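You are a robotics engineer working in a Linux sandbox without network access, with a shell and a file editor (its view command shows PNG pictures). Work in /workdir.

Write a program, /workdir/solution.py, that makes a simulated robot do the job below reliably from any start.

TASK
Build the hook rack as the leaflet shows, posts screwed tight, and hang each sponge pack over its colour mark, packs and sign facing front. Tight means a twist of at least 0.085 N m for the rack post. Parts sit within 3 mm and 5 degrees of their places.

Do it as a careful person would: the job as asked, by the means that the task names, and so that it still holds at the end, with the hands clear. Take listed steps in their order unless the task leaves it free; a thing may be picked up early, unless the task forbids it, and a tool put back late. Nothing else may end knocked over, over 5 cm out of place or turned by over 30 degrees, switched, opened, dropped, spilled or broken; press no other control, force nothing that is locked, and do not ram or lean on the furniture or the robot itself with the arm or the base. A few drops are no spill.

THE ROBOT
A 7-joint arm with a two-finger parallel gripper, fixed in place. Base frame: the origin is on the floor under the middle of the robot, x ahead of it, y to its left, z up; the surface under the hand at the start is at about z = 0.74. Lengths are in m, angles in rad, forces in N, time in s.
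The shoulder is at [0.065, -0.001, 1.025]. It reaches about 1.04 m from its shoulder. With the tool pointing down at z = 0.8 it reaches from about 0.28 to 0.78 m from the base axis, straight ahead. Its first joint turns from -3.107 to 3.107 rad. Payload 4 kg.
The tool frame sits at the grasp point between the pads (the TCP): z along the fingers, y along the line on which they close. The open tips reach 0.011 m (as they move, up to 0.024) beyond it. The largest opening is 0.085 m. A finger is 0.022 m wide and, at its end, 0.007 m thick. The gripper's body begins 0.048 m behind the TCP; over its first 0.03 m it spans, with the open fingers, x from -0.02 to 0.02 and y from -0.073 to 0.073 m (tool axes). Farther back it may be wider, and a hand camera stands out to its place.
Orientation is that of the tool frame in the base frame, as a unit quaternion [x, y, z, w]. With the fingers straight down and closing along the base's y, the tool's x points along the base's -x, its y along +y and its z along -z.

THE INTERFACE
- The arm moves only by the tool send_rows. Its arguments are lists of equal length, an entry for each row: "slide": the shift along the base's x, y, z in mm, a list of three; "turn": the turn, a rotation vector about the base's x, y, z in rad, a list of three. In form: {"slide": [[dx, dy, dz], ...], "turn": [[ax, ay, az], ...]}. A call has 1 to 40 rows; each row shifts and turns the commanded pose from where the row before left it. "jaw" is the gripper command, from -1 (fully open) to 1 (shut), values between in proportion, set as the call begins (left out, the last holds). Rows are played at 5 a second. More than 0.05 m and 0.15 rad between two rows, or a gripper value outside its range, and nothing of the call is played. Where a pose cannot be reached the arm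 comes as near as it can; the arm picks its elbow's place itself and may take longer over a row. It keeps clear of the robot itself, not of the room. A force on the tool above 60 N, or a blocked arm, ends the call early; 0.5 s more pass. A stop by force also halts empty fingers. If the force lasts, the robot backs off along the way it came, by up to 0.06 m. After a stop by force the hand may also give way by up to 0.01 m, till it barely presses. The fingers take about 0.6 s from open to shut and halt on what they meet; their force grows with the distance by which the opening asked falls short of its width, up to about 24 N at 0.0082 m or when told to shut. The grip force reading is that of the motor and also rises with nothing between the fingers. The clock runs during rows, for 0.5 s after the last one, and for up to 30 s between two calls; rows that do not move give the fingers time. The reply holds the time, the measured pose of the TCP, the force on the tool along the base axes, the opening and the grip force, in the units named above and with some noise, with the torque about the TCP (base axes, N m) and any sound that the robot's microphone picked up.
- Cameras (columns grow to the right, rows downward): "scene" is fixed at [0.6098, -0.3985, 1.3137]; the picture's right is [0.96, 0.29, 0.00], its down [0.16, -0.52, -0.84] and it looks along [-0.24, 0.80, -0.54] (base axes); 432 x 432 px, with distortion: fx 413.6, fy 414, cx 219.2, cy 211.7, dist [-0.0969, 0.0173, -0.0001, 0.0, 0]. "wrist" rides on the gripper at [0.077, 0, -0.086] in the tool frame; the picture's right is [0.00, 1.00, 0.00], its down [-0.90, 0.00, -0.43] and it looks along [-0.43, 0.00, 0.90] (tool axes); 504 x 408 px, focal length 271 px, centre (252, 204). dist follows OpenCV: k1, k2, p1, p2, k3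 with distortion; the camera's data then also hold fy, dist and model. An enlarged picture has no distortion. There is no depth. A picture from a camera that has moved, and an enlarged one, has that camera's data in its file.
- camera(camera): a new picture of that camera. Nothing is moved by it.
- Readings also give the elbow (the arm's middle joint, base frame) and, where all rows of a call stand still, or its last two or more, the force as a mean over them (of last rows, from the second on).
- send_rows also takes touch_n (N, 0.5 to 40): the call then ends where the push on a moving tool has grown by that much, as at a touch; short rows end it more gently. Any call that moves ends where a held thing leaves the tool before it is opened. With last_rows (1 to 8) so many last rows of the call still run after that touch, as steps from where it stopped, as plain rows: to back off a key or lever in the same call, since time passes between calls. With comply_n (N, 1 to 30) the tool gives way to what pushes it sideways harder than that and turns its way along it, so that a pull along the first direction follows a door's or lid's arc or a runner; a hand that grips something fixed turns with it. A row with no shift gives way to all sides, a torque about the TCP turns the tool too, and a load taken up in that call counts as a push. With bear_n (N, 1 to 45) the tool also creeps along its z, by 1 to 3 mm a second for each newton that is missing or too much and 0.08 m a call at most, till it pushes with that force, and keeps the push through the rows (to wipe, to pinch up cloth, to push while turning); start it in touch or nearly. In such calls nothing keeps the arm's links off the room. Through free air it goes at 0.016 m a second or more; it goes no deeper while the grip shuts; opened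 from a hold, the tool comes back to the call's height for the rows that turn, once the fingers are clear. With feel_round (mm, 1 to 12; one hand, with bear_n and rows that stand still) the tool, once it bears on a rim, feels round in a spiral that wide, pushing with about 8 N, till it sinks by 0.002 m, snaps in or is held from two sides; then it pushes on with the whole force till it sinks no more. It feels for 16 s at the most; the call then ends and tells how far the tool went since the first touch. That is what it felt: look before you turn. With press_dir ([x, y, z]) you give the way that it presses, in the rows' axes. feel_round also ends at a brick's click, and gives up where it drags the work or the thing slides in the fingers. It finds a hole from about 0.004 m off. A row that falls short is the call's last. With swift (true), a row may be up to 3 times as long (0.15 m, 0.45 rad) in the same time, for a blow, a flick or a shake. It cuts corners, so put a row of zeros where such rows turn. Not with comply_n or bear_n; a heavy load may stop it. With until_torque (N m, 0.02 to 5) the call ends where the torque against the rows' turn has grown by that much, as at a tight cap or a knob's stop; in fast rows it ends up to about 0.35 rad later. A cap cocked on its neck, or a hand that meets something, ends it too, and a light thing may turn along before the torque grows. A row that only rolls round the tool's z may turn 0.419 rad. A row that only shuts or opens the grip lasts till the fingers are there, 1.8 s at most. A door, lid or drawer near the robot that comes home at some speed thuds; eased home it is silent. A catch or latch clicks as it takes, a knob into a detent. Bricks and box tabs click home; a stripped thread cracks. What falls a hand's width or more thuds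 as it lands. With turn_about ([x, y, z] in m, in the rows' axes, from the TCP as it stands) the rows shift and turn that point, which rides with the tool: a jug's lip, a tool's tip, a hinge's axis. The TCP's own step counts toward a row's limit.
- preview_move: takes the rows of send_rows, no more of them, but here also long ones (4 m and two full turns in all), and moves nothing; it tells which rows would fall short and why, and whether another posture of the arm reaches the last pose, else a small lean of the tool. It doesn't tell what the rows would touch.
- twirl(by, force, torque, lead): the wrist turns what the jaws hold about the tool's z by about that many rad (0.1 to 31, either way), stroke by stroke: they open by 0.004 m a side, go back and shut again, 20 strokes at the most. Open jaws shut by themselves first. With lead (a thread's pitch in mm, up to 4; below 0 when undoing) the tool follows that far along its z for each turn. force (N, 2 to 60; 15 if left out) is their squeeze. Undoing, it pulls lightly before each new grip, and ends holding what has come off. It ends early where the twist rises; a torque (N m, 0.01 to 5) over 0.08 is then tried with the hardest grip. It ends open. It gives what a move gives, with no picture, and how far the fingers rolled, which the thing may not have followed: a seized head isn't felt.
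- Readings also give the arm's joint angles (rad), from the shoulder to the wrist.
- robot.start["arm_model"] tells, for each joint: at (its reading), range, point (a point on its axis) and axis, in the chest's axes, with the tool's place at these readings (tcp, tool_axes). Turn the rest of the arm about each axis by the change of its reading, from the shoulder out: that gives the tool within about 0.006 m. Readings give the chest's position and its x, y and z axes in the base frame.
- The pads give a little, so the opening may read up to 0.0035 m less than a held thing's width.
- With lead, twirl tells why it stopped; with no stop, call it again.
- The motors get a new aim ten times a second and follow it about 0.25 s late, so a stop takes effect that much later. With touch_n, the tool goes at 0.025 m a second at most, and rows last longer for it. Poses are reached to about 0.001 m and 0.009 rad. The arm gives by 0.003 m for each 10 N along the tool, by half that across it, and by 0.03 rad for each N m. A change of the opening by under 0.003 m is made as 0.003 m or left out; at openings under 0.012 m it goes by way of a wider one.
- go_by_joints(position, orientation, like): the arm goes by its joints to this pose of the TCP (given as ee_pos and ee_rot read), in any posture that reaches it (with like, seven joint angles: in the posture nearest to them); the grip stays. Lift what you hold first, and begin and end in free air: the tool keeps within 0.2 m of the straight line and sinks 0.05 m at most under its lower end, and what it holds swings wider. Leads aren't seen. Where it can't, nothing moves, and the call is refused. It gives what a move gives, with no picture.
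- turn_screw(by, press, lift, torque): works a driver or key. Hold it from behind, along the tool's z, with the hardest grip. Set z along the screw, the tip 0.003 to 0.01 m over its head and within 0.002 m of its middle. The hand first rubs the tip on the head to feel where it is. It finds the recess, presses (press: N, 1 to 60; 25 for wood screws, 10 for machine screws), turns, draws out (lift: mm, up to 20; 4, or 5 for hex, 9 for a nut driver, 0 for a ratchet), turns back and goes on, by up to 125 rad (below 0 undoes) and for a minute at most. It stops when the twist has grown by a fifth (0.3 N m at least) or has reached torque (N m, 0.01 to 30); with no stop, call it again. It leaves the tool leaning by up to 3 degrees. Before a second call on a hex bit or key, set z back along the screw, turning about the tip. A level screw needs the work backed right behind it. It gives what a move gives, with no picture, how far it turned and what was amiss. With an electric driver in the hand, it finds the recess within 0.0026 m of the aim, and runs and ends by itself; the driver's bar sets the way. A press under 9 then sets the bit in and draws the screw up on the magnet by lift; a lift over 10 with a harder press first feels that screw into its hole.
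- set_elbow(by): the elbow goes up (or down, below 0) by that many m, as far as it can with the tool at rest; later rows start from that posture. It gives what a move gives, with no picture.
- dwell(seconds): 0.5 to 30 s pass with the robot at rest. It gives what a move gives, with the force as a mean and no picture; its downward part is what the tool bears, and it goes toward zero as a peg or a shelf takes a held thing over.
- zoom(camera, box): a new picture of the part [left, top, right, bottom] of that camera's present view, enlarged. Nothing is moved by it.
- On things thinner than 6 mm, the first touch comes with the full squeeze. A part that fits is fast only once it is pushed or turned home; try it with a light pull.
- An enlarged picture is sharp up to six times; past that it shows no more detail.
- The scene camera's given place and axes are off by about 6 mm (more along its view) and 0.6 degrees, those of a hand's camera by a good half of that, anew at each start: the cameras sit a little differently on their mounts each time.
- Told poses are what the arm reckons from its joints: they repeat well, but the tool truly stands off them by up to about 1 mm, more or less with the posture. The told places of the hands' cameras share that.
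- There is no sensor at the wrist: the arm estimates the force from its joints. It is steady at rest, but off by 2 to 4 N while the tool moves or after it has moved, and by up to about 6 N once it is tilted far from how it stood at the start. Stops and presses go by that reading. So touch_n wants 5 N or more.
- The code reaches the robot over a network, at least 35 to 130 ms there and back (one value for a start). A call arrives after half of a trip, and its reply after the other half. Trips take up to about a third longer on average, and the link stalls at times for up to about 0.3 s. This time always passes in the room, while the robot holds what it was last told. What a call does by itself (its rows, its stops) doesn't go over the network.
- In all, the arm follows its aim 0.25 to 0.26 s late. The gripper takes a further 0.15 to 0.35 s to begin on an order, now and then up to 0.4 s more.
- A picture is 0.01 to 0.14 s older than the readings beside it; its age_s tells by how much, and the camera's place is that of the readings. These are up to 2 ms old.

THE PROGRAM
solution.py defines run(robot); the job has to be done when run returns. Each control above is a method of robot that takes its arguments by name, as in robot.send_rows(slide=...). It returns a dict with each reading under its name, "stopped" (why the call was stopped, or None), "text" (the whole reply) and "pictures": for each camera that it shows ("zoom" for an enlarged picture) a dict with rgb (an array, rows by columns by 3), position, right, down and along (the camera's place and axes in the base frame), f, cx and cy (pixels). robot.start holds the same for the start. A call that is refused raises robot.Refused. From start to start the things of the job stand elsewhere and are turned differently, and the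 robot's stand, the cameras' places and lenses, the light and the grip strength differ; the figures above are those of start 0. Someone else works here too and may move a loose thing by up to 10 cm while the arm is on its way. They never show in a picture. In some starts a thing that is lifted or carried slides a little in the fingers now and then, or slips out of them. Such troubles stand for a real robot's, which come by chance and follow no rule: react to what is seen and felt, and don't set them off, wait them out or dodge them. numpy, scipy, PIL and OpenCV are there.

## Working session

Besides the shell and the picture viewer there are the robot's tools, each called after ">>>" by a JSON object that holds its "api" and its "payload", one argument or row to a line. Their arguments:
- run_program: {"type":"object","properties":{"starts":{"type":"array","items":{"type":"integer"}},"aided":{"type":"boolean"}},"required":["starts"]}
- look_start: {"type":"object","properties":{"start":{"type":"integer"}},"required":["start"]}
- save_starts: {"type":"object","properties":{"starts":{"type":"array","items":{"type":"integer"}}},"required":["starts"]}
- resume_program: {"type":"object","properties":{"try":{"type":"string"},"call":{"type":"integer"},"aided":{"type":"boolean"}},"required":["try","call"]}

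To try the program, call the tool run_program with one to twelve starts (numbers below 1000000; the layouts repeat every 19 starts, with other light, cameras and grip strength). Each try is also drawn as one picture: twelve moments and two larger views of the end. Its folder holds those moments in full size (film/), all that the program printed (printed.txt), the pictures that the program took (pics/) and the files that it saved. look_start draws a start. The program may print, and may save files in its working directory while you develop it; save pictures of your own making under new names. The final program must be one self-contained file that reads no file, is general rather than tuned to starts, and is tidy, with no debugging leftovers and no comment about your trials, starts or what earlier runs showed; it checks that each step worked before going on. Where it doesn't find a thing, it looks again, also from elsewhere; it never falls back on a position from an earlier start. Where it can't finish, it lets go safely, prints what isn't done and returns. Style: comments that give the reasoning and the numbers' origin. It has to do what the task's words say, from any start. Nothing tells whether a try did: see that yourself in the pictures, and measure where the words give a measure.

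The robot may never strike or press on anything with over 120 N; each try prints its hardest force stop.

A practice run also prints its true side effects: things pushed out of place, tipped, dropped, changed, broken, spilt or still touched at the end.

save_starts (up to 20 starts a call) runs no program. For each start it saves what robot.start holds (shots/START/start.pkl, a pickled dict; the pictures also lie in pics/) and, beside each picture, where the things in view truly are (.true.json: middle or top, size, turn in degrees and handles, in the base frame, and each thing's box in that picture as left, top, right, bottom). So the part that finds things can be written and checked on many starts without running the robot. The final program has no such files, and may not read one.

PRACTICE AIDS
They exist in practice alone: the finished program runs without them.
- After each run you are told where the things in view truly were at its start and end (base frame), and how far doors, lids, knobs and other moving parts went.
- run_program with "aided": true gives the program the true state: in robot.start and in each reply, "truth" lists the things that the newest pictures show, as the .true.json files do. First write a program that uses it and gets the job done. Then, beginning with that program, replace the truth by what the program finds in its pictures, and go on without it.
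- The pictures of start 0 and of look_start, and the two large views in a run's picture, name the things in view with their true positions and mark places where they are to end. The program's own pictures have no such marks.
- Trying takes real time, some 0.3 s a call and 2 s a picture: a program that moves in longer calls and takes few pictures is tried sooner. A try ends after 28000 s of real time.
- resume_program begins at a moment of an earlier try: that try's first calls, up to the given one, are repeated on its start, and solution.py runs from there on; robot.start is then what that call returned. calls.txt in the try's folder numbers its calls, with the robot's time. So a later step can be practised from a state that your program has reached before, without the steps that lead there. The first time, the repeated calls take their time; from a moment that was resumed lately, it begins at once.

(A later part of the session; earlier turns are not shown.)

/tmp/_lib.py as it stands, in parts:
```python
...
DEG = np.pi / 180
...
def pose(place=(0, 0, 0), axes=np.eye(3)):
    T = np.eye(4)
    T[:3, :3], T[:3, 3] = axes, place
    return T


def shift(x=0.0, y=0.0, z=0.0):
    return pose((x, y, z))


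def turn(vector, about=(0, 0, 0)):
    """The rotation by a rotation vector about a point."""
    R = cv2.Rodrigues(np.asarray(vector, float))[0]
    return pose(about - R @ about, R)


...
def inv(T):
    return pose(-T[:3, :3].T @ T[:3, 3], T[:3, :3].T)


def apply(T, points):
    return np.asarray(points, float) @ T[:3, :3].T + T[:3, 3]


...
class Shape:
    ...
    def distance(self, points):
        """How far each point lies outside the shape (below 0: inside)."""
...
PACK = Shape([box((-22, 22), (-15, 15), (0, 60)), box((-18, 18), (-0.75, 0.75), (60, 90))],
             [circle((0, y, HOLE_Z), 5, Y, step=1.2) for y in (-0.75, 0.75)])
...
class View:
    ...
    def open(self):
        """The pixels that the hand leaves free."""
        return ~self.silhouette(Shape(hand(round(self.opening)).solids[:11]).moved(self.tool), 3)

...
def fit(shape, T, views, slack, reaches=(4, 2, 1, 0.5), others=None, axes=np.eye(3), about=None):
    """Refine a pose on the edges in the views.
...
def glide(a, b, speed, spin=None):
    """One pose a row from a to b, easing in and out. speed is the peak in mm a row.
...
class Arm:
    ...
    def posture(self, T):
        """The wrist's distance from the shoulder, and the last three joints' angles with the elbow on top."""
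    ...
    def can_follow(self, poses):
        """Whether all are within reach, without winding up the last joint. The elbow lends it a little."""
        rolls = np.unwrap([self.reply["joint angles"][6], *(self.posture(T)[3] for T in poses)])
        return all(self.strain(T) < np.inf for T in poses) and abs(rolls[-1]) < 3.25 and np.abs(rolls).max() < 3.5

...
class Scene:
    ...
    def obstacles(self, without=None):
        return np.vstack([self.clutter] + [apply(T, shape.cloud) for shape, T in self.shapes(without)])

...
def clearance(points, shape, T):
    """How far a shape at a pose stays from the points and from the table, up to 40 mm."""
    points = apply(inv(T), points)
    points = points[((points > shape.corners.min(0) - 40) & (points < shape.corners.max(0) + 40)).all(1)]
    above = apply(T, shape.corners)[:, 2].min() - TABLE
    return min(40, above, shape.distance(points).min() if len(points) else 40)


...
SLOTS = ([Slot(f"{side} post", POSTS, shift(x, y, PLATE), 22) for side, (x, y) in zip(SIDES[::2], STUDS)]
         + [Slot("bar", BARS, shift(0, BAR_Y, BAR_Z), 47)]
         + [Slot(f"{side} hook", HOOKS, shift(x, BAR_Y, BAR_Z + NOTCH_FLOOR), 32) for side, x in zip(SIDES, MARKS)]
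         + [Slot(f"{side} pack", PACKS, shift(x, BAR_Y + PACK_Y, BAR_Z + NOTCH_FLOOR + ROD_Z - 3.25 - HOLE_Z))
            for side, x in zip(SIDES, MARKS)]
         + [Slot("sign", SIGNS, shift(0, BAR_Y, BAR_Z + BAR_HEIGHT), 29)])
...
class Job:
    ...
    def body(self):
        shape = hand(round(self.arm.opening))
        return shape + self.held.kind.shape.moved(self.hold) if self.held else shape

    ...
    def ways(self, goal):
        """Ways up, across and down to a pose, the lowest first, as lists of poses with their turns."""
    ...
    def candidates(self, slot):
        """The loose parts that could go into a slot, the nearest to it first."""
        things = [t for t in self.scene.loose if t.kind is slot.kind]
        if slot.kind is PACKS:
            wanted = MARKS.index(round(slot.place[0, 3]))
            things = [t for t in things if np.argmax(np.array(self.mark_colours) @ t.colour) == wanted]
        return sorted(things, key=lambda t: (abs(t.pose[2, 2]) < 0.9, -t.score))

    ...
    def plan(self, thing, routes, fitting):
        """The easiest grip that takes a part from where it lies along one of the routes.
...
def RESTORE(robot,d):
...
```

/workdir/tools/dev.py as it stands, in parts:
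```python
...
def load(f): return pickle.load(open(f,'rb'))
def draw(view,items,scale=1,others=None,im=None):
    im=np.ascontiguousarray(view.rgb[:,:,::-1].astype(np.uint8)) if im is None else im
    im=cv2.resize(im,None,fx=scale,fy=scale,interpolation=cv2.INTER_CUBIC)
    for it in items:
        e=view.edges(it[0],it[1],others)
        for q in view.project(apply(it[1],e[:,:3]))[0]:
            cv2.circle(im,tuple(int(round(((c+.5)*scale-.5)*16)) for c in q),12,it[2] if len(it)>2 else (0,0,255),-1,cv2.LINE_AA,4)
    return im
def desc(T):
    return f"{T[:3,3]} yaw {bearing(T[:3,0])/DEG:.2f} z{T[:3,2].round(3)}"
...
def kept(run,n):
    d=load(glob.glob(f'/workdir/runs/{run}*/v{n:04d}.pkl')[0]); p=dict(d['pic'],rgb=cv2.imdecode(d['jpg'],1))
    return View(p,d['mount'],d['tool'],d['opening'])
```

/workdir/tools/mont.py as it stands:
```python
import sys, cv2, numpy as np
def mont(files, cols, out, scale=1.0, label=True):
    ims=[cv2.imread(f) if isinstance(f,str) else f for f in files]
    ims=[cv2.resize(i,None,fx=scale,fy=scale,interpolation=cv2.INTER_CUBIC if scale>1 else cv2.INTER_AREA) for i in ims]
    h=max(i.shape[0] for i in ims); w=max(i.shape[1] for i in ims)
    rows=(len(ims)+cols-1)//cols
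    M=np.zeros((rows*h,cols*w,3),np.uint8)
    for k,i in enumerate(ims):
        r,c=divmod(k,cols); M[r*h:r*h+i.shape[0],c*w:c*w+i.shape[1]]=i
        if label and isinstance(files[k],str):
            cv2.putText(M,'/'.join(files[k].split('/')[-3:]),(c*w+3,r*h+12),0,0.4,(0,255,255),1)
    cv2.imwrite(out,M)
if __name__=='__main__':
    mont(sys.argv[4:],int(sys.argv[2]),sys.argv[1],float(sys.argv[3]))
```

```bash
cd /workdir && cat src/h_job.py src/y_debug.py src/z_run.py tools/dev.py tools/build.sh tools/resume.sh
```

```text
# ---------------------------------------------------------------- the job

class Slot:
    """A place in the rack for one part, which comes down into it from a height."""

    def __init__(self, name, kind, place, height=0.0):
        self.name, self.kind, self.place, self.height = name, kind, place, height


BAR_Y, BAR_Z = STUDS[0][1], PLATE + SHOULDER
SIDES = ("left", "middle", "right")
PACK_Y = -34.0  # the leaflet's view from above has the packs this far in front of the bar
# In the leaflet's order. Each part starts about 10 mm above whatever it goes onto.
SLOTS = ([Slot(f"{side} post", POSTS, shift(x, y, PLATE), 22) for side, (x, y) in zip(SIDES[::2], STUDS)]
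         + [Slot("bar", BARS, shift(0, BAR_Y, BAR_Z), 47)]
         + [Slot(f"{side} hook", HOOKS, shift(x, BAR_Y, BAR_Z + NOTCH_FLOOR), 32) for side, x in zip(SIDES, MARKS)]
         + [Slot(f"{side} pack", PACKS, shift(x, BAR_Y + PACK_Y, BAR_Z + NOTCH_FLOOR + ROD_Z - 3.25 - HOLE_Z))
            for side, x in zip(SIDES, MARKS)]
         + [Slot("sign", SIGNS, shift(0, BAR_Y, BAR_Z + BAR_HEIGHT), 29)])
BACK = 50  # how far back along its fingers the hand starts and ends a grip


class Job:
    def __init__(self, robot):
        self.robot, self.arm = robot, Arm(robot)
        self.scene = None
        self.held, self.grip, self.hold = None, None, None  # the part, how it is held, its pose in the tool

    # ------------------------------------------------------------ getting about

    def body(self):
        shape = hand(round(self.arm.opening))
        return shape + self.held.kind.shape.moved(self.hold) if self.held else shape

    def play(self, poses, **options):
        stopped = self.arm.play(poses, **options)
        if stopped:
            raise Trouble(f"the arm stopped: {stopped}")

    def move(self, goal, speed=20, **options):
        self.play(glide(self.arm.tool, goal, speed), **options)

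    def ways(self, goal):
        """Ways up, across and down to a pose, the lowest first, as lists of poses with their turns."""
        arm = self.arm

        def raised(T, height, upright):
            T = pose((*T[:2, 3], max(T[2, 3], height)), tool_axes(tool_yaw(T)) if upright else T[:3, :3])
            return T if arm.strain(T) < 1.5 else arm.within_reach(T, T[:3, 3])

        lowest = max(arm.tool[2, 3], goal[2, 3])
        for height, upright in itertools.product([0, *np.arange(lowest, max(lowest, 1100) + 90, 30)], (False, True)):
            up, over = (raised(T, height, upright) if height else T for T in (arm.tool, goal))
            spin = wrap(tool_yaw(over) - tool_yaw(up))
            for spin in (spin, spin - np.copysign(FULL, spin)):
                yield [(arm.tool, up, None), (up, over, spin), (over, goal, None)]

    def travel(self, goal):
        """Go to a pose by the lowest way that passes well clear of everything."""
        arm, body = self.arm, self.body()
        if arm.flipped and not self.held:
            LOG('flipped', arm.reply['joint angles'])
            arm.unwind(arm.azimuth(arm.tool))
        points = self.scene.obstacles(self.held) if self.scene else np.zeros((0, 3))
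        ends = [(T[:3, 3], clearance(points, body, T) - 1.5) for T in (arm.tool, goal)]

        def clear(T):
            # Near its ends a way may be as tight as they are.
            wanted = min(20, *(room + max(0, np.linalg.norm(T[:3, 3] - end) - 60) / 4 for end, room in ends))
            return clearance(points, body, T) >= wanted

        for legs in self.ways(goal):
            poses = [T for a, b, spin in legs for T in glide(a, b, 25, spin)]
            if arm.can_follow(poses[1:]) and all(map(clear, poses)):
                self.play([T for a, b, spin in legs for T in glide(a, b, 30 if self.held else 45, spin)])
                arm.raise_elbow()
                if np.linalg.norm((arm.tool - goal)[:3, 3]) > 4 or np.linalg.norm(rotvec(arm.tool @ inv(goal))) > 0.04:
                    LOG('missed', (arm.tool - goal)[:3, 3], rotvec(arm.tool @ inv(goal)), arm.reply['joint angles'])
                    raise Trouble("the arm fell short of a pose")
                return
        raise Trouble("no clear way for the hand")

    def look_from(self, point, out, aside, up, pitch=15, yaw=0):
        """Bring the camera to a place given from a point, as the robot faces it; higher if there is no room."""
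        azimuth = bearing(point - self.arm.shoulder)
        points, body = self.scene.obstacles(self.held), self.body()
        for more in range(0, 200, 20):
            eye = point + out * heading(azimuth) + aside * heading(azimuth + HALF / 2) + (up + more) * Z
            T = self.arm.viewpoint(eye, azimuth + yaw * DEG, pitch)
            if self.arm.strain(T) < np.inf and clearance(points, body, T) > 25:
                return self.travel(T)
        raise Trouble("no room to look from")

    # ------------------------------------------------------------ finding things

    def prepare(self):
        """Find the base, calibrate the camera on it, and survey the table."""
        arm = self.arm
        start = arm.azimuth(arm.tool)
        arm.unwind(start)
        arm.jaws(85)
        for radius, swing in itertools.product((520, 620, 430), (-20, -40, 0, -60, 20, -80, 40, 60)):
            azimuth = start + swing * DEG
            self.travel(arm.viewpoint(arm.shoulder * [1, 1, 0] + radius * heading(azimuth) + 1180 * Z, azimuth, 22))
            base = find_base(arm.picture())
            if base is not None:
                break
        else:
            raise Trouble("the base is nowhere to be seen")
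        self.scene = scene = Scene(base)
        views, close = [], []
        # From this high the hand clears the posts, and on the robot's side it clears the leaflet.
        marks = apply(base, np.vstack(BASE.drawn)[:, :3])
        for out, aside, pitch, yaw in ((-130, 0, 25, 0), (-20, 150, 0, 80), (-20, -90, 35, 80), (60, 0, 0, 0),
                                       (-20, -150, 0, -80), (-20, 90, 35, -80)):
            self.look_from(marks.mean(0), out, aside, 320, pitch, yaw)
            views.append(arm.picture())
            close.append(arm.picture(marks))
        arm.mount, scene.base, score = calibrate(close, arm.picture(apply(arm.tool, Shape(pads(arm.opening)).corners)), base)
        LOG('mount', arm.mount[:3, 3], rotvec(arm.mount) * 1000, desc(scene.base), score)
        if score < 0.5:
            raise Trouble("the camera's calibration doesn't fit")
        for view in views:
            view.remount(arm.mount)
        scene.table_colour = table_colour(views, scene.base)
        self.mark_colours = [hue(views, apply(scene.base, circle((x, MARK_Y, PLATE), 6)[:, :3])) for x in MARKS]
        self.survey(views)

    def survey(self, views=(), shift_by=0):
        """Look over the whole table; shift_by moves the viewpoints, to see past what hid something."""
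        scene, views = self.scene, list(views)
        centre = scene.base[:3, 3]
        self.arm.jaws(85)
        for out, aside, pitch in ((20, 280, 18), (20, 0, 18), (20, -280, 18), (-190, -260, 20), (-190, 0, 15), (-190, 260, 20)):
            self.look_from(centre, out + shift_by / 2, aside + shift_by, 400, pitch)
            views.append(self.arm.picture())
        middle = pose((*centre[:2], TABLE)) @ turn(Z * bearing(centre - self.arm.shoulder)) @ shift(x=-30)
        half = (340, 520)
        if scene.leaflet is None:
            field = Field(views, middle, half, scene.table_colour, 4)
            field.explain(BASE, scene.base, flat=True)
            guess = field.search(LEAFLET_FOOT, turn(-Z * 135 * DEG), 1, HALF / 2)[0]  # it faces the robot
            scene.leaflet = fit(LEAFLET_FOOT, guess, views, (5, 5, 0.5, 0.3, 0.3, 2), (4, 2, 1))[0]
        scene.clutter = scene.take_stock(views, middle, half).clutter()

    def close_ups(self, thing, extra=False):
        """Whole and enlarged pictures of a thing, from its left and right."""
        whole, close = [], []
        side = np.sign(np.cross(thing.middle - self.arm.shoulder, self.arm.tool[:3, 3] - thing.middle)[2]) or 1
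        for out, aside, pitch in [(-60, 90 * side, 15), (-60, -90 * side, 15)] + [(90, 0, 0)] * extra:
            self.look_from(thing.middle, out, aside, 220, pitch)
            whole.append(self.arm.picture())
            close.append(self.arm.picture(thing.solid.corners))
        return whole, close

    def candidates(self, slot):
        """The loose parts that could go into a slot, the nearest to it first."""
        things = [t for t in self.scene.loose if t.kind is slot.kind]
        if slot.kind is PACKS:
            wanted = MARKS.index(round(slot.place[0, 3]))
            things = [t for t in things if np.argmax(np.array(self.mark_colours) @ t.colour) == wanted]
        return sorted(things, key=lambda t: (abs(t.pose[2, 2]) < 0.9, -t.score))

    def locate(self, slot):
        """A loose part for a slot, measured closely just now."""
        scene = self.scene
        for attempt in range(6):
            if not self.candidates(slot):
                self.survey(shift_by=(0, 70, -70)[attempt % 3])
            for thing in self.candidates(slot)[:1]:
                whole, close = self.close_ups(thing, extra=attempt > 1)
                others = scene.others(thing)
                now = thing.remeasured(close, others)
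                LOG('close', slot.name, desc(now.pose), round(now.score, 2), (now.middle - thing.middle), TRUTH(now))
                if now.score > thing.kind.sure:
                    thing.pose, thing.score = now.pose, now.score
                    if not thing.kind.front or thing.read_print(close, others) > 0.08:
                        return thing
                else:
                    scene.loose.remove(thing)
                    scene.take_stock(whole, pose((*thing.middle[:2], TABLE)), (170, 170))
        raise Trouble(f"no {slot.kind.name} to be found")

    # ------------------------------------------------------------ planning a grip

    def route(self, slot):
        """The poses through which a part goes into its slot."""
        place = self.scene.base @ slot.place
        if slot.kind is not PACKS:
            return [shift(z=slot.height) @ place, place]
        # The hole follows the hook's rod over its bent tip, and then sinks onto it.
        hook = self.scene.fitted[slot.name.replace("pack", "hook")].pose
        holes = apply(hook, [np.array(HOOK_TIP) - 14 * Y, HOOK_TIP, (0, BEND_Y, ROD_Z), (0, PACK_Y, ROD_Z),
                             (0, PACK_Y, ROD_Z - 2.7)])
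        return [pose(hole - HOLE_Z * Z, place[:3, :3]) for hole in holes]

    def plan(self, thing, routes, fitting):
        """The easiest grip that takes a part from where it lies along one of the routes.

        Gives the grip, the part's pose as it is to be gripped, and the route; or None.
        """
        arm, points = self.arm, self.scene.obstacles(thing)
        spins = [turn(Z * spin) for spin in thing.kind.spins]
        starts = [[thing.pose @ S] for S in spins]
        routes = [[P @ S for P in route] for route in routes for S in spins]

        def ranked(grip, ways):
            costs = []
            for way in ways:
                first, last = way[0] @ grip.tool, way[-1] @ grip.tool
                if last[2, 2] < -0.2:  # the hand comes from above
                    costs.append((max(map(arm.strain, (first, last, last @ shift(z=-BACK))))
                                  + abs(arm.posture(last)[3]) / 5 + 2 * (1 + last[2, 2]), way))
            return sorted((c for c in costs if c[0] < 8), key=lambda c: c[0])

        def first_clear(grip, ways, opening):
            for cost, way in ways[:40]:
                tools = [P @ grip.tool for P in way]
                if (all(clearance(points, hand(round(grip.width)), T) > 1.5 for T in tools[::-1])
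                        and all(clearance(points, hand(round(opening)), tools[-1] @ shift(z=-back)) > 2
                                for back in (0, 10, 20, 35, BACK))):
                    return cost, way
            return np.inf, None

        options = [(grip, ranked(grip, starts), ranked(grip, routes))
                   for grip in thing.kind.grips if grip.fits or not fitting]
        options = sorted(((grip.cost + a[0][0] + b[0][0], grip, a, b) for grip, a, b in options if a and b),
                         key=lambda option: option[0])
        best, least = None, np.inf
        for bound, grip, a, b in options:
            if bound >= least:
                break
            cost, start = first_clear(grip, a, grip.gap)
            more, route = first_clear(grip, b, grip.width + RELEASE) if start else (np.inf, None)
            if grip.cost + cost + more < least:
                best, least = (grip, start[0], route), grip.cost + cost + more
        LOG('plan', thing.kind.name, fitting, round(least, 2), best and (best[0].width, best[0].gap, best[0].tool[:3, 2].round(2), np.array(arm.posture(best[1] @ best[0].tool)), np.array(arm.posture(best[2][-1] @ best[0].tool))))
        return best

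    def parking(self, thing, rest):
        """Routes down onto free places of the table that are easy to reach."""
        points = self.scene.obstacles(thing)
        rest = shift(*-apply(rest, thing.kind.middle)[:2]) @ rest
        azimuth = bearing(self.scene.base[:3, 3] - self.arm.shoulder)
        spots = [self.arm.shoulder * [1, 1, 0] + radius * heading(azimuth + swing) + TABLE * Z
                 for radius in range(300, 680, 25) for swing in np.arange(-400, 400, 25) / radius]
        room = [min(60, np.linalg.norm((points - spot)[:, :2], axis=1).min()) for spot in spots]
        order = np.argsort([np.linalg.norm(spot - thing.middle) / 20 - r for spot, r in zip(spots, room)])
        chosen = []
        for i in order[:150]:
            if all(np.linalg.norm(spots[i] - other) > 45 for other in chosen) and len(chosen) < 8:
                chosen.append(spots[i])
        yaws = [0] if thing.kind is POSTS and rest[2, 2] > 0.9 else np.arange(12) * FULL / 12
        places = [pose(spot) @ turn(Z * yaw) @ rest for spot in chosen for yaw in yaws]
        return [[shift(z=25) @ P, P] for P in places if clearance(points, thing.kind.shape, shift(z=16) @ P) > 15
                and thing.kind.shape.distance(apply(inv(P), points[points[:, 2] < TABLE + 20])).min() > 12]

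    # ------------------------------------------------------------ handling a part

    def pick(self, thing, grip, start):
        arm, kind = self.arm, thing.kind
        self.travel(start @ grip.tool @ shift(z=-BACK))
        arm.jaws(grip.gap)
        for back, speed in ((15, 10), (0, 4)):
            # The part may have been moved since it was last seen.
            view = arm.picture(apply(start, kind.shape.corners))
            start, score = fit(kind.shape, start, [view], (1.5, 1.5, 0.2, 0.1, 0.1, 1), (2, 1, 0.5), self.scene.others(thing))
            LOG('hover', back, desc(start), round(score, 2))
            if score < 0.6 * kind.sure:
                raise Trouble(f"the {kind.name} isn't where it was")
            self.move(start @ grip.tool @ shift(z=-back), speed, touch_n=8)
        arm.jaws(grip.width - 4 if kind is PACKS else 0)
        LOG('closed', arm.opening, arm.reply['grasp_force'], arm.force)
        if not grip.width - 5 < arm.opening < grip.width + 2:
            raise Trouble(f"the fingers didn't close on the {kind.name}")
        self.held, self.grip, self.hold = thing, grip, inv(grip.tool)
        self.move(shift(z=35) @ arm.tool, 8)
        LOG('lifted', arm.opening, arm.reply['grasp_force'], arm.force)

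    def measure_hold(self):
        """See how the part lies in the fingers now. Between flat pads it can only slide and swivel."""
        arm, kind = self.arm, self.held.kind
        T = arm.tool @ self.hold
        view = arm.picture(apply(T, kind.shape.corners))
        pads = apply(arm.tool, (0, 0, fingertip(arm.opening) - 8))
        T, score = fit(kind.shape, T, [view], (3, 0.2, 3, 0.5, 4, 0.5), (3, 1.5, 0.7, 0.4),
                       self.scene.others(self.held), arm.tool[:3, :3], pads)
        D = inv(arm.tool) @ T @ self.grip.tool
        LOG('hold', D[:3, 3], rotvec(D) / DEG, round(score, 2))
        if score < 0.6 * kind.sure:
            raise Trouble(f"the {kind.name} isn't in the fingers as it should be")
        self.hold = inv(arm.tool) @ T
        return view

    def lower(self, route, force=7):
        """Take the held part along a route, slowly. Tells how far short of its end a touch stopped it."""
        arm = self.arm
        tools = [arm.tool] + [P @ inv(self.hold) for P in route]
        arm.play([T for a, b in zip(tools, tools[1:]) for T in glide(a, b, 3)], touch_n=force)
        return np.linalg.norm((arm.tool - tools[-1])[:3, 3])

    def let_go(self):
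        arm, thing = self.arm, self.held
        thing.pose = arm.tool @ self.hold
        arm.jaws(self.grip.width + RELEASE)
        self.held = None
        self.move(arm.tool @ shift(z=-BACK), 8)

    def park(self, thing):
        """Set a part down upright on a free place, for when no grip takes it straight to its slot."""
        upright = resting(thing.kind.shape, 4 * (thing.kind is HOOKS))
        as_it_lies = pose(thing.pose[2, 3] * Z, thing.pose[:3, :3])
        for rest in (upright, shift(z=-apply(as_it_lies, thing.kind.shape.corners)[:, 2].min()) @ as_it_lies):
            plan = self.plan(thing, self.parking(thing, rest), False)
            if plan:
                grip, start, route = plan
                self.pick(thing, grip, start)
                self.travel(route[0] @ inv(self.hold))
                self.measure_hold()
                LOG('park short', self.lower([route[0], shift(z=0.3) @ route[-1]]))
                return self.let_go()
        raise Trouble(f"no way to grip the {thing.kind.name}")

    def rack(self):
        """The base with what is fitted to it, as one shape in the base's frame."""
        parts = [(BASE, np.eye(4))] + [(t.kind.shape, inv(self.scene.base) @ t.pose) for t in self.scene.fitted.values()]
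        return Shape([solid for shape, T in parts for solid in shape.moved(T).solids],
                     [np.hstack([apply(T, rows[:, :3]), rows[:, 3:] @ T[:3, :3].T])
                      for shape, T in parts for rows in shape.drawn])

    def install(self, slot):
        arm, scene = self.arm, self.scene
        for _ in range(4):
            thing = self.locate(slot)
            plan = self.plan(thing, [self.route(slot)], True)
            if plan:
                break
            self.park(thing)
        else:
            raise Trouble(f"no grip takes the {thing.kind.name} to its place")
        grip, start, route = plan
        spin = inv(self.route(slot)[0]) @ route[0]
        self.pick(thing, grip, start)
        self.travel(route[0] @ inv(self.hold))
        self.measure_hold()
        self.move(route[0] @ inv(self.hold), 4)
        view = arm.picture()
        base, score = fit(self.rack(), scene.base, [view], (1, 1, 0.1, 0.01, 0.01, 0.2), (2, 1, 0.5),
                          thing.kind.shape.moved(arm.tool @ self.hold))
        LOG('rack', (base - scene.base)[:3, 3], rotvec(base @ inv(scene.base))[2] / DEG, round(score, 2))
        route = [P @ spin for P in self.route(slot)]
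        MARK('before insert ' + slot.name)
        short = self.lower(route)
        LOG('short', short, arm.force, arm.reply['time_s'])
        if slot.kind is POSTS:
            self.screw()
        self.let_go()
        scene.loose.remove(thing)
        scene.fitted[slot.name] = thing
        thing.pose = route[-1]
        whole, close = self.close_ups(thing)
        now = thing.remeasured(close, scene.others(thing))
        D = inv(scene.base @ slot.place @ spin) @ now.pose
        LOG('placed', slot.name, D[:3, 3], rotvec(D) / DEG, round(now.score, 2), arm.reply['time_s'])
        if slot.kind is HOOKS:
            thing.pose = now.pose

    def screw(self):
        arm = self.arm
        for _ in range(4):
            arm.note(self.robot.twirl(by=31, force=20, torque=0.2, lead=1.25))
            LOG("twirl", arm.reply["time_s"], arm.tool[2, 3], arm.reply["torque"], arm.reply["text"].split("chest axes")[1][54:].replace("\n", "; "))
            if arm.reply['stopped']:
                break


RELEASE = 8  # how much wider than a part the fingers open to let it go

import pickle as _pk, traceback as _tb
_ST={'robot':None,'n':0,'truth':[],'views':[]}
def desc(T): return f"{T[:3,3].round(1)} yaw {bearing(T[:3,0])/DEG:.1f} z{T[:3,2].round(3)}"
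def LOG(*a):
    np.set_printoptions(precision=2,suppress=True,linewidth=200)
    if _ST['robot'] is None: print(*a)
    else: print(f"[{_ST['n']}]",*a,file=open('log.txt','a'))
def MARK(s): LOG('MARK',s)
def KEEP(view,picture):
    if _ST['robot'] is not None:
        _pk.dump(dict(pic={k:v for k,v in picture.items() if k!='rgb'},jpg=cv2.imencode('.png',picture['rgb'])[1],tool=view.tool,opening=view.opening,mount=inv(view.told)@view.camera),open(f"v{_ST['n']:04d}.pkl",'wb'))
def TRUTH(t): return ''
class Counting:
    def __init__(s,r): s.r=r; s.start=r.start; s.Refused=r.Refused; _ST['robot']=r
    def __getattr__(s,k):
        f=getattr(s.r,k)
        def g(**kw):
            _ST['n']+=1
            return f(**kw)
        return g
def SNAP(job,i):
    K={k.name:k for k,_ in STOCK}
    def th(t): return (t.kind.name,t.pose,t.score,t.colour)
    s=job.scene; a=job.arm
    d=dict(n=_ST['n'],i=i,base=s.base,leaflet=s.leaflet,loose=[th(t) for t in s.loose],fitted={k:th(t) for k,t in s.fitted.items()},clutter=s.clutter.astype(np.float16),tc=s.table_colour,marks=job.mark_colours,
           arm={k:getattr(a,k) for k in ('shoulder','upper','fore','wrist','mount','lens')})
    _pk.dump(d,open(f'snap{i}.pkl','wb')); LOG('SNAP',i,'time',a.reply['time_s'])
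def RESTORE(robot,d):
    K={k.name:k for k,_ in STOCK}
    def th(x):
        t=Thing(K[x[0]],x[1],x[2]); t.colour=x[3]; return t
    job=Job.__new__(Job); a=Arm.__new__(Arm); a.robot=job.robot=robot; a.__dict__.update(d['arm']); job.arm=a
    job.held=job.grip=job.hold=None; _ST['n']=d['n']
    if robot is not None:
        a.note(robot.send_rows(slide=[[0,0,0]],turn=[[0,0,0]])); a.whole=View(robot.camera(camera='wrist')['pictures']['wrist'])
    s=job.scene=Scene(d['base']); s.leaflet=d['leaflet']; s.loose=[th(x) for x in d['loose']]; s.fitted={k:th(x) for k,x in d['fitted'].items()}
    s.clutter=d['clutter'].astype(float); s.table_colour=d['tc']; job.mark_colours=d['marks']
    return job

RESUME=None
def run(robot):
    robot=Counting(robot); first=0
    try:
        if RESUME:
            import base64,zlib
            d=_pk.loads(zlib.decompress(base64.b64decode(RESUME))); job=RESTORE(robot,d); first=d['i']
            job.scene.loose=[t for t in job.scene.loose if t.kind is not HOLDERS]; job.survey()
        else:
            job=Job(robot); job.prepare()
        for i,slot in enumerate(SLOTS):
            if i<first: continue
            SNAP(job,i)
            for attempt in range(2):
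                try:
                    job.install(slot); break
                except Trouble as t:
                    LOG('TROUBLE',t); print(slot.name,t)
                    if job.held: raise
                    job.arm.move(job.arm.tool@shift(z=-30))
            else: break
    except Exception:
        LOG(_tb.format_exc()); print(_tb.format_exc()[-300:])
import sys,os,glob,pickle,json,time
sys.path.insert(0,'/workdir/tools')
_src=''.join(open(f).read() for f in sorted(glob.glob('/workdir/src/[a-y]_*.py')))
open('/tmp/_lib.py','w').write(_src)
exec(compile(_src,'/tmp/_lib.py','exec'))
from mont import mont
np.set_printoptions(precision=2,suppress=True,linewidth=170)
def load(f): return pickle.load(open(f,'rb'))
def draw(view,items,scale=1,others=None,im=None):
    im=np.ascontiguousarray(view.rgb[:,:,::-1].astype(np.uint8)) if im is None else im
    im=cv2.resize(im,None,fx=scale,fy=scale,interpolation=cv2.INTER_CUBIC)
    for it in items:
        e=view.edges(it[0],it[1],others)
        for q in view.project(apply(it[1],e[:,:3]))[0]:
            cv2.circle(im,tuple(int(round(((c+.5)*scale-.5)*16)) for c in q),12,it[2] if len(it)>2 else (0,0,255),-1,cv2.LINE_AA,4)
    return im
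def desc(T):
    return f"{T[:3,3]} yaw {bearing(T[:3,0])/DEG:.2f} z{T[:3,2].round(3)}"
def dataset(s,run='006'):
    d=load(f'/workdir/runs/{run}_start{s}/data.pkl')
    V={}
    for v in d['views']:
        w=View(v['pic'],tool=v['tool'],opening=v['opening']); V.setdefault(v['tag'],[]).append(w)
    tr={}
    for t in d['start']['truth']+[t for v in d['views'] for t in (v['truth'] or [])]: tr[(t['name'],tuple(t['centre']))]=t
    return V,list(tr.values())
STARTS=(14,0,1,3,5,6,16,17,18)
def kept(run,n):
    d=load(glob.glob(f'/workdir/runs/{run}*/v{n:04d}.pkl')[0]); p=dict(d['pic'],rgb=cv2.imdecode(d['jpg'],1))
    return View(p,d['mount'],d['tool'],d['opening'])
#!/bin/bash
cd /workdir; cat src/[a-z]_*.py > solution.py; python3 -c "import ast;ast.parse(open('solution.py').read())"; wc -l solution.py
#!/bin/bash
# resume.sh run snap
cd /workdir; bash tools/build.sh >/dev/null
python3 - "$1" "$2" <<'P'
import sys,base64,zlib,pickle
b=open(f'runs/{sys.argv[1]}/snap{sys.argv[2]}.pkl','rb').read()
s=open('solution.py').read().replace('RESUME=None','RESUME='+repr(base64.b64encode(zlib.compress(b))))
open('solution.py','w').write(s); print('call',pickle.loads(b)['n'],len(s))
P
```

View /workdir/start0/pics/000_scene.png

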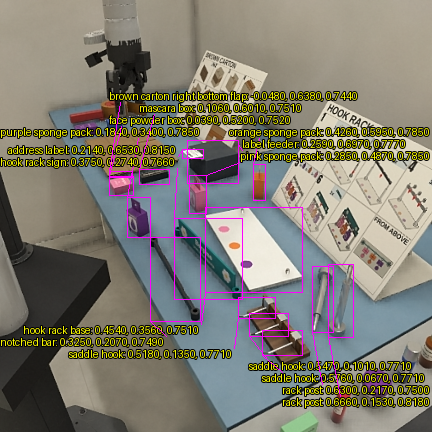

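```bash
cd /workdir && tail -5 runs/010_start0/calls.txt && grep -n "SNAP" runs/010_start0/log.txt && sed -n 236,243p runs/010_start0/calls.txt && tail -30 runs/010_start0/log.txt | cut -c1-220
```

```text
249 710.7 s send_rows
250 710.7 s zoom
251 712.7 s send_rows
252 713.8 s send_rows
253 716.2 s send_rows
3:[158] SNAP 3 time 557.0
15:[185] SNAP 4 time 608.8
27:[212] SNAP 5 time 653.9
39:[239] SNAP 6 time 696.3
236 693.7 s zoom
237 696.3 s send_rows
238 696.4 s camera
239 696.4 s zoom
240 699.7 s send_rows
241 699.7 s camera
242 699.8 s zoom
243 702.6 s send_rows
[218] close right hook [540.  155.2 778.4] yaw -48.7 z[-0.03 -0.05  1.  ] 0.63 [ 0.06  0.33 -0.42] 
[218] plan hook True 0.53 (12.6, 28.6, array([ 0.,  0., -1.]), array([496.49,  -0.06,   0.69,  -1.1 ]), array([593.87,  -0.  ,   1.14,  -1.54]))
[221] hover 15 [540.5 155.4 778.4] yaw -48.4 z[-0.03 -0.05  1.  ] 0.68
[223] hover 0 [540.3 155.7 778.5] yaw -48.4 z[-0.03 -0.05  1.  ] 0.62
[225] closed 12.8 23.5 [-1.2 -0.9 -1.2]
[226] lifted 12.8 24.0 [-1.7 -0.1 -1.3]
[228] hold [ 0.73 -0.08 -0.69] [-0.29  0.34  0.07] 0.67
[230] rack [ 0.3   0.62 -0.28] -0.10628212748979696 0.72
[230] MARK before insert right hook
[231] short 0.4389959470196192 [ 0.1 -0.9 -0.8] 684.1
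[239] placed right hook [ 0.02 -0.58 -0.9 ] [2.87 0.01 0.05] 0.74 696.3
[239] SNAP 6 time 696.3
[245] close left pack [285.3 487.5 738.8] yaw 132.3 z[-0. -0.  1.] 0.73 [-0.04 -0.53 -0.05] 
[245] plan pack True 0.13 (44, 60, array([ 0.,  0., -1.]), array([543.01,   0.  ,   0.84,  -0.4 ]), array([561.91,  -0.  ,   0.99,  -0.23]))
[248] hover 15 [286.7 487.5 738.7] yaw -48.7 z[-0. -0.  1.] 0.68
[250] hover 0 [286.6 487.3 738.6] yaw -48.8 z[-0. -0.  1.] 0.69
[252] closed 43.6 7.4 [-0.6 -1.3  1. ]
[253] lifted 43.6 6.8 [-0.6 -0.4 -0.6]
[253] TROUBLE no clear way for the hand
[253] Traceback (most recent call last):
  File "solution.py", line 1432, in run
    job.install(slot); break
    ~~~~~~~~~~~^^^^^^
  File "solution.py", line 1343, in install
    self.travel(route[0] @ inv(self.hold))
    ~~~~~~~~~~~^^^^^^^^^^^^^^^^^^^^^^^^^^^
  File "solution.py", line 1080, in travel
    raise Trouble("no clear way for the hand")
<run_path>.Trouble: no clear way for the hand
```

```bash
cd /workdir && ls shots/0 shots/0/pics && python3 -c "
import json
for t in json.load(open('shots/0/pics/000_scene.true.json')) if isinstance(json.load(open('shots/0/pics/000_scene.true.json')),list) else json.load(open('shots/0/pics/000_scene.true.json')).items(): print(str(t)[:260])
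"
```

```text
shots/0:
pics
start.pkl

shots/0/pics:
000_scene.json
000_scene.png
000_scene.true.json
000_wrist.json
000_wrist.png
000_wrist.true.json
('time_s', 0.0)
('things', [{'name': 'hook rack base', 'centre': [0.454, 0.356, 0.751], 'size': [0.29, 0.12, 0.022], 'yaw': -54.0, 'tilt': 0, 'foot_top_z': [0.74, 0.762], 'box': [205, 207, 302, 292]}, {'name': 'notched bar', 'centre': [0.325, 0.207, 0.749], 'size': [0.268, 0.
```

```bash
cd /workdir && sed -i 's/np.array(HOOK_TIP) - 14 \* Y/np.array(HOOK_TIP) - 26 * Y/' src/h_job.py && sed -i '/kind is not HOLDERS\]; job.survey()/d' src/z_run.py && bash tools/resume.sh 010_start0 6
```

```text
call 239 288268
```

>>> {"api": "resume_program", "payload": {
  "try": "010_start0",
  "call": 239,
  "aided": true
}}

```text
start 0: the program ran to its end; ended at 715 s after 16 calls; force stops 0; side effects: hr pack pink is still touched; picture: runs/011_start0/film.png
truly, at the start (base frame, m): hook rack base middle [0.454, 0.356, 0.751], turned -54.0 degrees; notched bar middle [0.325, 0.207, 0.749], turned -48.0 degrees; saddle hook middle [0.518, 0.135, 0.771], turned -49.0 degrees; saddle hook middle [0.547, 0.101, 0.771], turned -49.0 degrees; saddle hook middle [0.576, 0.067, 0.771], turned -49.0 degrees; pink sponge pack middle [0.285, 0.487, 0.785], turned -48.0 degrees; orange sponge pack middle [0.426, 0.595, 0.785], turned -80.0 degrees; purple sponge pack middle [0.184, 0.34, 0.785], turned -29.0 degrees; hook rack sign middle [0.375, 0.274, 0.766], turned -41.0 degrees; rack post middle [0.63, 0.217, 0.75], turned -93.0 degrees; rack post middle [0.666, 0.153, 0.818], turned 148.0 degrees; face powder box middle [0.039, 0.52, 0.752], turned -45.0 degrees; address label middle [0.214, 0.653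, 0.815], turned -45.0 degrees; mascara box middle [0.106, 0.601, 0.751], turned -45.0 degrees; label feeder middle [0.259, 0.697, 0.777], turned -45.0 degrees; brown carton right bottom flap middle [-0.048, 0.638, 0.744], turned to -0.0 degrees (shut 90.0, open 0.0)
truly, at the end (base frame, m): hook rack base middle [0.455, 0.356, 0.751], turned -54.0 degrees; notched bar middle [0.483, 0.377, 0.881], turned -54.0 degrees; saddle hook middle [0.519, 0.136, 0.771], turned -49.0 degrees; saddle hook middle [0.459, 0.359, 0.877], turned -54.0 degrees; saddle hook middle [0.418, 0.416, 0.877], turned -54.0 degrees; pink sponge pack middle [0.287, 0.486, 0.819], turned -48.0 degrees; orange sponge pack middle [0.426, 0.595, 0.785], turned -80.0 degrees; purple sponge pack middle [0.184, 0.34, 0.785], turned -29.0 degrees; hook rack sign middle [0.375, 0.274, 0.766], turned -41.0 degrees; rack post middle [0.556, 0.276, 0.831], turned -145.0 degrees; rack post middle [0.41, 0.478, 0.831], turned -162.0 degrees; label feeder middle [0.259, 0.697, 0.777], turned -45.0 degrees; mascara box middle [0.106, 0.601, 0.751], turned -45.0 degrees; face powder box middle [0.039, 0.52, 0.752], turned -45.0 degrees; brown carton right top flap middle [0.062, 0.748, 0.744], turned to -0.0 degrees (shut 90.0, open 0.0); brown carton right wall middle [0.007, 0.693, 0.744], turned to 2.0 degrees (shut 90.0, open 0.0)
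truly, parts that move: brown carton right bottom flap turns from 90 (shut) to 0 (open) degrees: -0 at the start, -0 to -0 on the way, -0 at the end; brown carton right top flap turns from 90 (shut) to 0 (open) degrees: -0 at the start, -0 to -0 on the way, -0 at the end; brown carton back bottom flap turns from 90 (shut) to 0 (open) degrees: 0 at the start, 0 to 0 on the way, 0 at the end; brown carton right wall turns from 90 (shut) to 0 (open) degrees: 2 at the start, 2 to 2 on the way, 2 at the end
left pack no clear way for the hand
lot); break
    ~~~~~~~~~~~^^^^^^
  File "solution.py", line 1343, in install
    self.travel(route[0] @ inv(self.hold))
    ~~~~~~~~~~~^^^^^^^^^^^^^^^^^^^^^^^^^^^
  File "solution.py", line 1080, in travel
    raise Trouble("no clear way for the hand")
<run_path>.Trouble: no clear way for the hand
```

View /workdir/runs/011_start0/film.png

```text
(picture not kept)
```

```bash
cd /workdir && cat runs/011_start0/log.txt | cut -c1-200 | head -12; wc -l runs/011_start0/calls.txt; sed -n 215,243p runs/011_start0/calls.txt | tr '\n' ';'; echo; sed -n 215,243p runs/010_start0/calls.txt | tr '\n' ';'; ls runs/011_start0 runs/011_start0/film
```

```text
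[241] SNAP 6 time 694.8
[247] close left pack [285.5 487.3 739. ] yaw 132.2 z[-0. -0.  1.] 0.69 [ 0.08 -0.79  0.21] 
[247] plan pack True 0.13 (44, 60, array([ 0.,  0., -1.]), array([542.77,   0.  ,   0.84,  -0.4 ]), array([561.91,  -0.  ,   0.99,  -0.23]))
[250] hover 15 [287.8 486.5 738.9] yaw -48.1 z[-0. -0.  1.] 0.68
[252] hover 0 [287.8 486.6 738.7] yaw -48.2 z[-0. -0.  1.] 0.68
[254] closed 43.6 7.3 [-1.1 -0.3 -0.8]
[255] lifted 43.6 6.9 [-1.9  0.3 -1. ]
[255] TROUBLE no clear way for the hand
[255] Traceback (most recent call last):
  File "solution.py", line 1431, in run
    job.install(slot); break
    ~~~~~~~~~~~^^^^^^
255 runs/011_start0/calls.txt
215 657.4 s zoom;216 660.0 s send_rows;217 660.0 s camera;218 660.1 s zoom;219 664.6 s send_rows;220 665.8 s send_rows;221 665.8 s zoom;222 668.4 s send_rows;223 668.4 s zoom;224 670.6 s send_rows;225 671.9 s send_rows;226 673.3 s send_rows;227 677.6 s send_rows;228 677.6 s zoom;229 678.9 s send_rows;230 678.9 s camera;231 681.8 s send_rows;232 683.0 s send_rows;233 685.9 s send_rows;234 691.3 s send_rows;235 691.3 s camera;236 691.4 s zoom;237 694.0 s send_rows;238 694.0 s camera;239 694.1 s zoom;240 694.8 s send_rows;241 694.9 s camera;242 698.1 s send_rows;243 698.1 s camera;
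215 657.0 s zoom;216 659.6 s send_rows;217 659.6 s camera;218 659.7 s zoom;219 664.2 s send_rows;220 665.3 s send_rows;221 665.4 s zoom;222 668.0 s send_rows;223 668.0 s zoom;224 670.2 s send_rows;225 671.5 s send_rows;226 673.9 s send_rows;227 678.1 s send_rows;228 678.2 s zoom;229 679.4 s send_rows;230 679.4 s camera;231 684.1 s send_rows;232 685.3 s send_rows;233 688.2 s send_rows;234 693.6 s send_rows;235 693.6 s camera;236 693.7 s zoom;237 696.3 s send_rows;238 696.4 s camera;239 696.4 s zoom;240 699.7 s send_rows;241 699.7 s camera;242 699.8 s zoom;243 702.6 s send_rows;runs/011_start0:
calls.txt
film
film.png
log.txt
pics
printed.txt
snap6.pkl
solution.py
v0243.pkl
v0244.pkl
v0246.pkl
v0247.pkl
v0250.pkl
v0252.pkl

runs/011_start0/film:
00_518s.png
01_546s.png
02_546s.png
03_577s.png
04_609s.png
05_609s.png
06_642s.png
07_642s.png
08_678s.png
09_715s.png
10_715s.png
11_715s.png
```

```bash
cd /workdir && cat > /tmp/t1.py <<'E'
exec(open('/workdir/tools/dev.py').read())
job=RESTORE(None,load('runs/011_start0/snap6.pkl'))
slot=SLOTS[6]; thing=job.candidates(slot)[0]
v=kept('011_start0',252); arm=job.arm
thing.pose=pose((287.8,486.6,738.7))@turn(Z*-48.2*DEG)
grip,start,route=job.plan(thing,[job.route(slot)],True)
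arm.tool=shift(z=35)@start@grip.tool; arm.opening=43.6; arm.reply={'joint angles':[0,0,0,0,0,0,arm.posture(arm.tool)[3]]}
job.held,job.grip,job.hold=thing,grip,inv(grip.tool)
goal=route[0]@grip.tool
points=job.scene.obstacles(thing); body=job.body()
print(clearance(points,body,arm.tool),clearance(points,body,goal), desc(goal), desc(arm.tool))
for legs in list(job.ways(goal))[::4]:
    poses=[T for a,b,spin in legs for T in glide(a,b,25,spin)]
    print(arm.can_follow(poses[1:]),np.round([clearance(points,body,T) for T in poses]))
for T in poses[-8:]:
    d=body.distance(apply(inv(T),points)); i=d.argmin(); print(T[2,3],d[i],apply(inv(job.scene.base),points[i]),apply(inv(T),points[i]))
E
python3 /tmp/t1.py
```

```text
plan pack True 0.13 (44, 60, array([ 0.,  0., -1.]), array([543.85,   0.  ,   0.85,  -0.4 ]), array([561.91,  -0.  ,   0.99,  -0.23]))
33.700000000000045 17.654108073878675 [369.43 381.08 859.49] yaw 36.19 z[-0.  0. -1.] [287.8  486.6  834.84] yaw 41.80 z[ 0.  0. -1.]
True [34. 35. 32. 29. 21. 11.  7.  9. 18. 18. 18.]
True [40. 40. 40. 40. 40. 28. 15. 11. 10. 18. 18. 18.]
True [40. 40. 40. 40. 40. 40. 40. 40. 27. 15. 11. 10. 10. 10. 18.]
True [40. 40. 40. 40. 40. 40. 40. 40. 40. 40. 35. 16. 11. 10. 10. 10. 10. 11. 18.]
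True [40. 40. 40. 40. 40. 40. 40. 40. 40. 40. 40. 38. 22. 18. 18. 18. 13. 10. 10. 10. 13. 18.]
True [39. 40. 40. 40. 40. 40. 40. 40. 40. 40. 40. 40. 40. 40. 40. 40. 40. 40. 40. 27. 13. 10. 10. 10. 14. 18.]
True [38. 40. 40. 40. 40. 40. 40. 40. 40. 40. 40. 40. 40. 40. 40. 40. 40. 40. 40. 40. 40. 40. 40. 24. 10. 10. 10. 10. 14. 18.]
True [37. 40. 40. 40. 40. 40. 40. 40. 40. 40. 40. 40. 40. 40. 40. 40. 40. 40. 40. 40. 40. 40. 40. 40. 40. 40. 28. 11. 10. 10. 10. 14. 18.]
True [37. 40. 40. 40. 40. 40. 40. 40. 40. 40. 40. 40. 40. 40. 40. 40. 40. 40. 40. 40. 40. 40. 40. 40. 40. 40. 40. 40. 40. 40. 20. 10. 10. 10. 10. 15. 18.]
True [37. 40. 40. 40. 40. 40. 40. 40. 40. 40. 40. 40. 40. 40. 40. 40. 40. 40. 40. 40. 40. 40. 40. 40. 40. 40. 40. 40. 40. 40. 40. 40. 34. 14. 10. 10. 10. 11. 15. 18.]
True [36. 40. 40. 40. 40. 40. 40. 40. 40. 40. 40. 40. 40. 40. 40. 40. 40. 40. 40. 40. 40. 40. 40. 40. 40. 40. 40. 40. 40. 40. 40. 40. 40. 40. 40. 40. 26. 11. 10. 10. 10. 11. 16. 18.]
True [36. 40. 40. 40. 40. 40. 40. 40. 40. 40. 40. 40. 40. 40. 40. 40. 40. 40. 40. 40. 40. 40. 40. 40. 40. 40. 40. 40. 40. 40. 40. 40. 40. 40. 40. 40. 40. 40. 40. 27. 11. 10. 10. 10. 11. 16. 18.]
True [36. 40. 40. 40. 40. 40. 40. 40. 40. 40. 40. 40. 40. 40. 40. 40. 40. 40. 40. 40. 40. 40. 40. 40. 40. 40. 40. 40. 40. 40. 40. 40. 40. 40. 40. 40. 40. 40. 40. 40. 40. 40. 40. 20. 10. 10. 10. 10. 12.
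 16. 18.]
952.4720370874239 20.182377641232726 [-71.46 -27.65 135.96] [26.59 -1.15 77.66]
930.774537087424 10.335779130976903 [-68.99 -28.9  133.81] [25.34  1.29 58.11]
911.057037087424 10.337266326623762 [-68.99 -28.9  133.81] [25.34  1.27 38.4 ]
893.8145370874239 10.338566844992783 [-68.99 -28.9  133.81] [25.34  1.25 21.15]
879.542037087424 10.339643350628421 [-68.99 -28.9  133.81] [25.34  1.24  6.88]
868.734537087424 11.515771868593694 [-68.99 -28.9  133.81] [25.34  1.23 -3.93]
861.887037087424 15.777280205007772 [-68.99 -28.9  133.81] [ 25.34   1.22 -10.77]
859.494537087424 17.654108073878675 [-68.99 -28.9  133.81] [ 25.34   1.22 -13.17]
```

```bash
cd /workdir && python3 - <<'E'
s=open('src/h_job.py').read()
s=s.replace("clearance(points, body, T) - 1.5) for T in (arm.tool, goal)]","min(8, clearance(points, body, T) - 1.5)) for T in (arm.tool, goal)]")
open('src/h_job.py','w').write(s)
s=open('src/z_run.py').read()
s=s.replace("if i<first: continue","if i<first or i==8: continue")
open('src/z_run.py','w').write(s)
E
bash tools/resume.sh 010_start0 6
```

```text
call 239 288284
```

>>> {"api": "resume_program", "payload": {
  "try": "010_start0",
  "call": 239,
  "aided": true
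}}

```text
start 0: the program ran to its end; ended at 718 s after 20 calls; force stops 0; side effects: none; picture: runs/012_start0/film.png
truly, at the start (base frame, m): hook rack base middle [0.454, 0.356, 0.751], turned -54.0 degrees; notched bar middle [0.325, 0.207, 0.749], turned -48.0 degrees; saddle hook middle [0.518, 0.135, 0.771], turned -49.0 degrees; saddle hook middle [0.547, 0.101, 0.771], turned -49.0 degrees; saddle hook middle [0.576, 0.067, 0.771], turned -49.0 degrees; pink sponge pack middle [0.285, 0.487, 0.785], turned -48.0 degrees; orange sponge pack middle [0.426, 0.595, 0.785], turned -80.0 degrees; purple sponge pack middle [0.184, 0.34, 0.785], turned -29.0 degrees; hook rack sign middle [0.375, 0.274, 0.766], turned -41.0 degrees; rack post middle [0.63, 0.217, 0.75], turned -93.0 degrees; rack post middle [0.666, 0.153, 0.818], turned 148.0 degrees; face powder box middle [0.039, 0.52, 0.752], turned -45.0 degrees; address label middle [0.214, 0.653, 0.815], turned -45.0 degrees; mascara box middle [0.106, 0.601, 0.751], turned -45.0 degrees; label feeder middle [0.259, 0.697, 0.777], turned -45.0 degrees; brown carton right bottom flap middle [-0.048, 0.638, 0.744], turned to -0.0 degrees (shut 90.0, open 0.0)
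truly, at the end (base frame, m): hook rack base middle [0.455, 0.356, 0.751], turned -54.0 degrees; notched bar middle [0.483, 0.377, 0.881], turned -54.0 degrees; saddle hook middle [0.519, 0.136, 0.771], turned -49.0 degrees; saddle hook middle [0.459, 0.359, 0.877], turned -54.0 degrees; saddle hook middle [0.418, 0.416, 0.877], turned -54.0 degrees; pink sponge pack middle [0.285, 0.493, 0.785], turned -48.0 degrees; orange sponge pack middle [0.426, 0.595, 0.785], turned -80.0 degrees; purple sponge pack middle [0.184, 0.34, 0.785], turned -29.0 degrees; hook rack sign middle [0.375, 0.274, 0.766], turned -41.0 degrees; rack post middle [0.556, 0.276, 0.831], turned -145.0 degrees; rack post middle [0.41, 0.478, 0.831], turned -162.0 degrees; address label middle [0.214, 0.653, 0.815], turned -45.0 degrees; label feeder middle [0.259, 0.697, 0.777], turned -45.0 degrees; mascara box middle [0.106, 0.601, 0.751], turned -45.0 degrees; face powder box middle [0.039, 0.52, 0.752], turned -45.0 degrees; brown carton right top flap middle [0.062, 0.748, 0.744], turned to -0.0 degrees (shut 90.0, open 0.0)
truly, parts that move: brown carton right bottom flap turns from 90 (shut) to 0 (open) degrees: -0 at the start, -0 to -0 on the way, -0 at the end; brown carton right top flap turns from 90 (shut) to 0 (open) degrees: -0 at the start, -0 to -0 on the way, -0 at the end
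left pack the arm fell short of a pose
left pack the pack isn't where it was
```

```bash
cd /workdir && cat runs/012_start0/log.txt | cut -c1-260; tail -22 runs/012_start0/calls.txt | tr '\n' ';'; ls runs/012_start0
```

```text
[241] SNAP 6 time 694.8
[247] close left pack [285.5 487.5 738.7] yaw 132.2 z[-0. -0.  1.] 0.71 [ 0.15 -0.58 -0.06] 
[247] plan pack True 0.13 (44, 60, array([ 0.,  0., -1.]), array([542.78,   0.  ,   0.84,  -0.4 ]), array([561.91,  -0.  ,   0.99,  -0.23]))
[248] missed [-0.37  1.64  3.71] [ 0. -0. -0.] [1.147, 0.721, 0.016, 1.452, -0.009, 0.965, -0.394]
[248] TROUBLE the arm fell short of a pose
[255] close left pack [287.2 488.1 738.9] yaw -48.0 z[-0. -0.  1.] 0.68 [1.65 0.64 0.11] 
[255] plan pack True 0.13 (44, 60, array([ 0.,  0., -1.]), array([544.15,   0.  ,   0.84,  -0.4 ]), array([561.91,  -0.  ,   0.99,  -0.23]))
[258] hover 15 [288.1 489.5 738.8] yaw -48.3 z[-0. -0.  1.] 0.26
[258] TROUBLE the pack isn't where it was
238 696.4 s camera;239 694.1 s zoom;240 694.8 s send_rows;241 694.9 s camera;242 698.1 s send_rows;243 698.2 s camera;244 698.2 s zoom;245 700.8 s send_rows;246 700.9 s camera;247 700.9 s zoom;248 704.1 s send_rows;249 705.7 s send_rows;250 708.6 s send_rows;251 708.7 s camera;252 708.7 s zoom;253 711.4 s send_rows;254 711.4 s camera;255 711.5 s zoom;256 714.6 s send_rows;257 716.8 s send_rows;258 716.8 s zoom;259 718.4 s send_rows;calls.txt
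film
film.png
log.txt
pics
printed.txt
snap6.pkl
solution.py
v0243.pkl
v0244.pkl
v0246.pkl
v0247.pkl
v0251.pkl
v0252.pkl
v0254.pkl
v0255.pkl
v0258.pkl
```

```bash
cd /workdir && cat > /tmp/t2.py <<'E'
exec(open('/workdir/tools/dev.py').read())
ims=[]
T=pose((285.5,487.5,738.7))@turn(Z*-48*DEG)
for run,n in (('012',244),('012',247),('012',252),('012',255),('012',258),('011',250)):
    v=kept(run+'_start0',n)
    F,s=fit(PACK,T,[v],(3,3,0.2,0.1,0.1,3),(6,3,1.5,0.7))
    print(run,n,desc(F),round(s,2))
    ims.append(draw(v,[(PACK,T)]))
mont(ims,3,'view/a.png',1)
E
python3 /tmp/t2.py
```

```text
012 244 [285.41 487.45 738.66] yaw -47.89 z[-0. -0.  1.] 0.74
012 247 [285.65 487.43 738.58] yaw -47.41 z[-0. -0.  1.] 0.65
012 252 [287.47 488.25 738.56] yaw -47.73 z[-0. -0.  1.] 0.65
012 255 [287.15 487.82 738.66] yaw -48.18 z[-0. -0.  1.] 0.74
012 258 [285.26 492.38 738.61] yaw -48.37 z[0. 0. 1.] 0.67
011 250 [287.61 486.38 738.64] yaw -48.14 z[0. 0. 1.] 0.69
```

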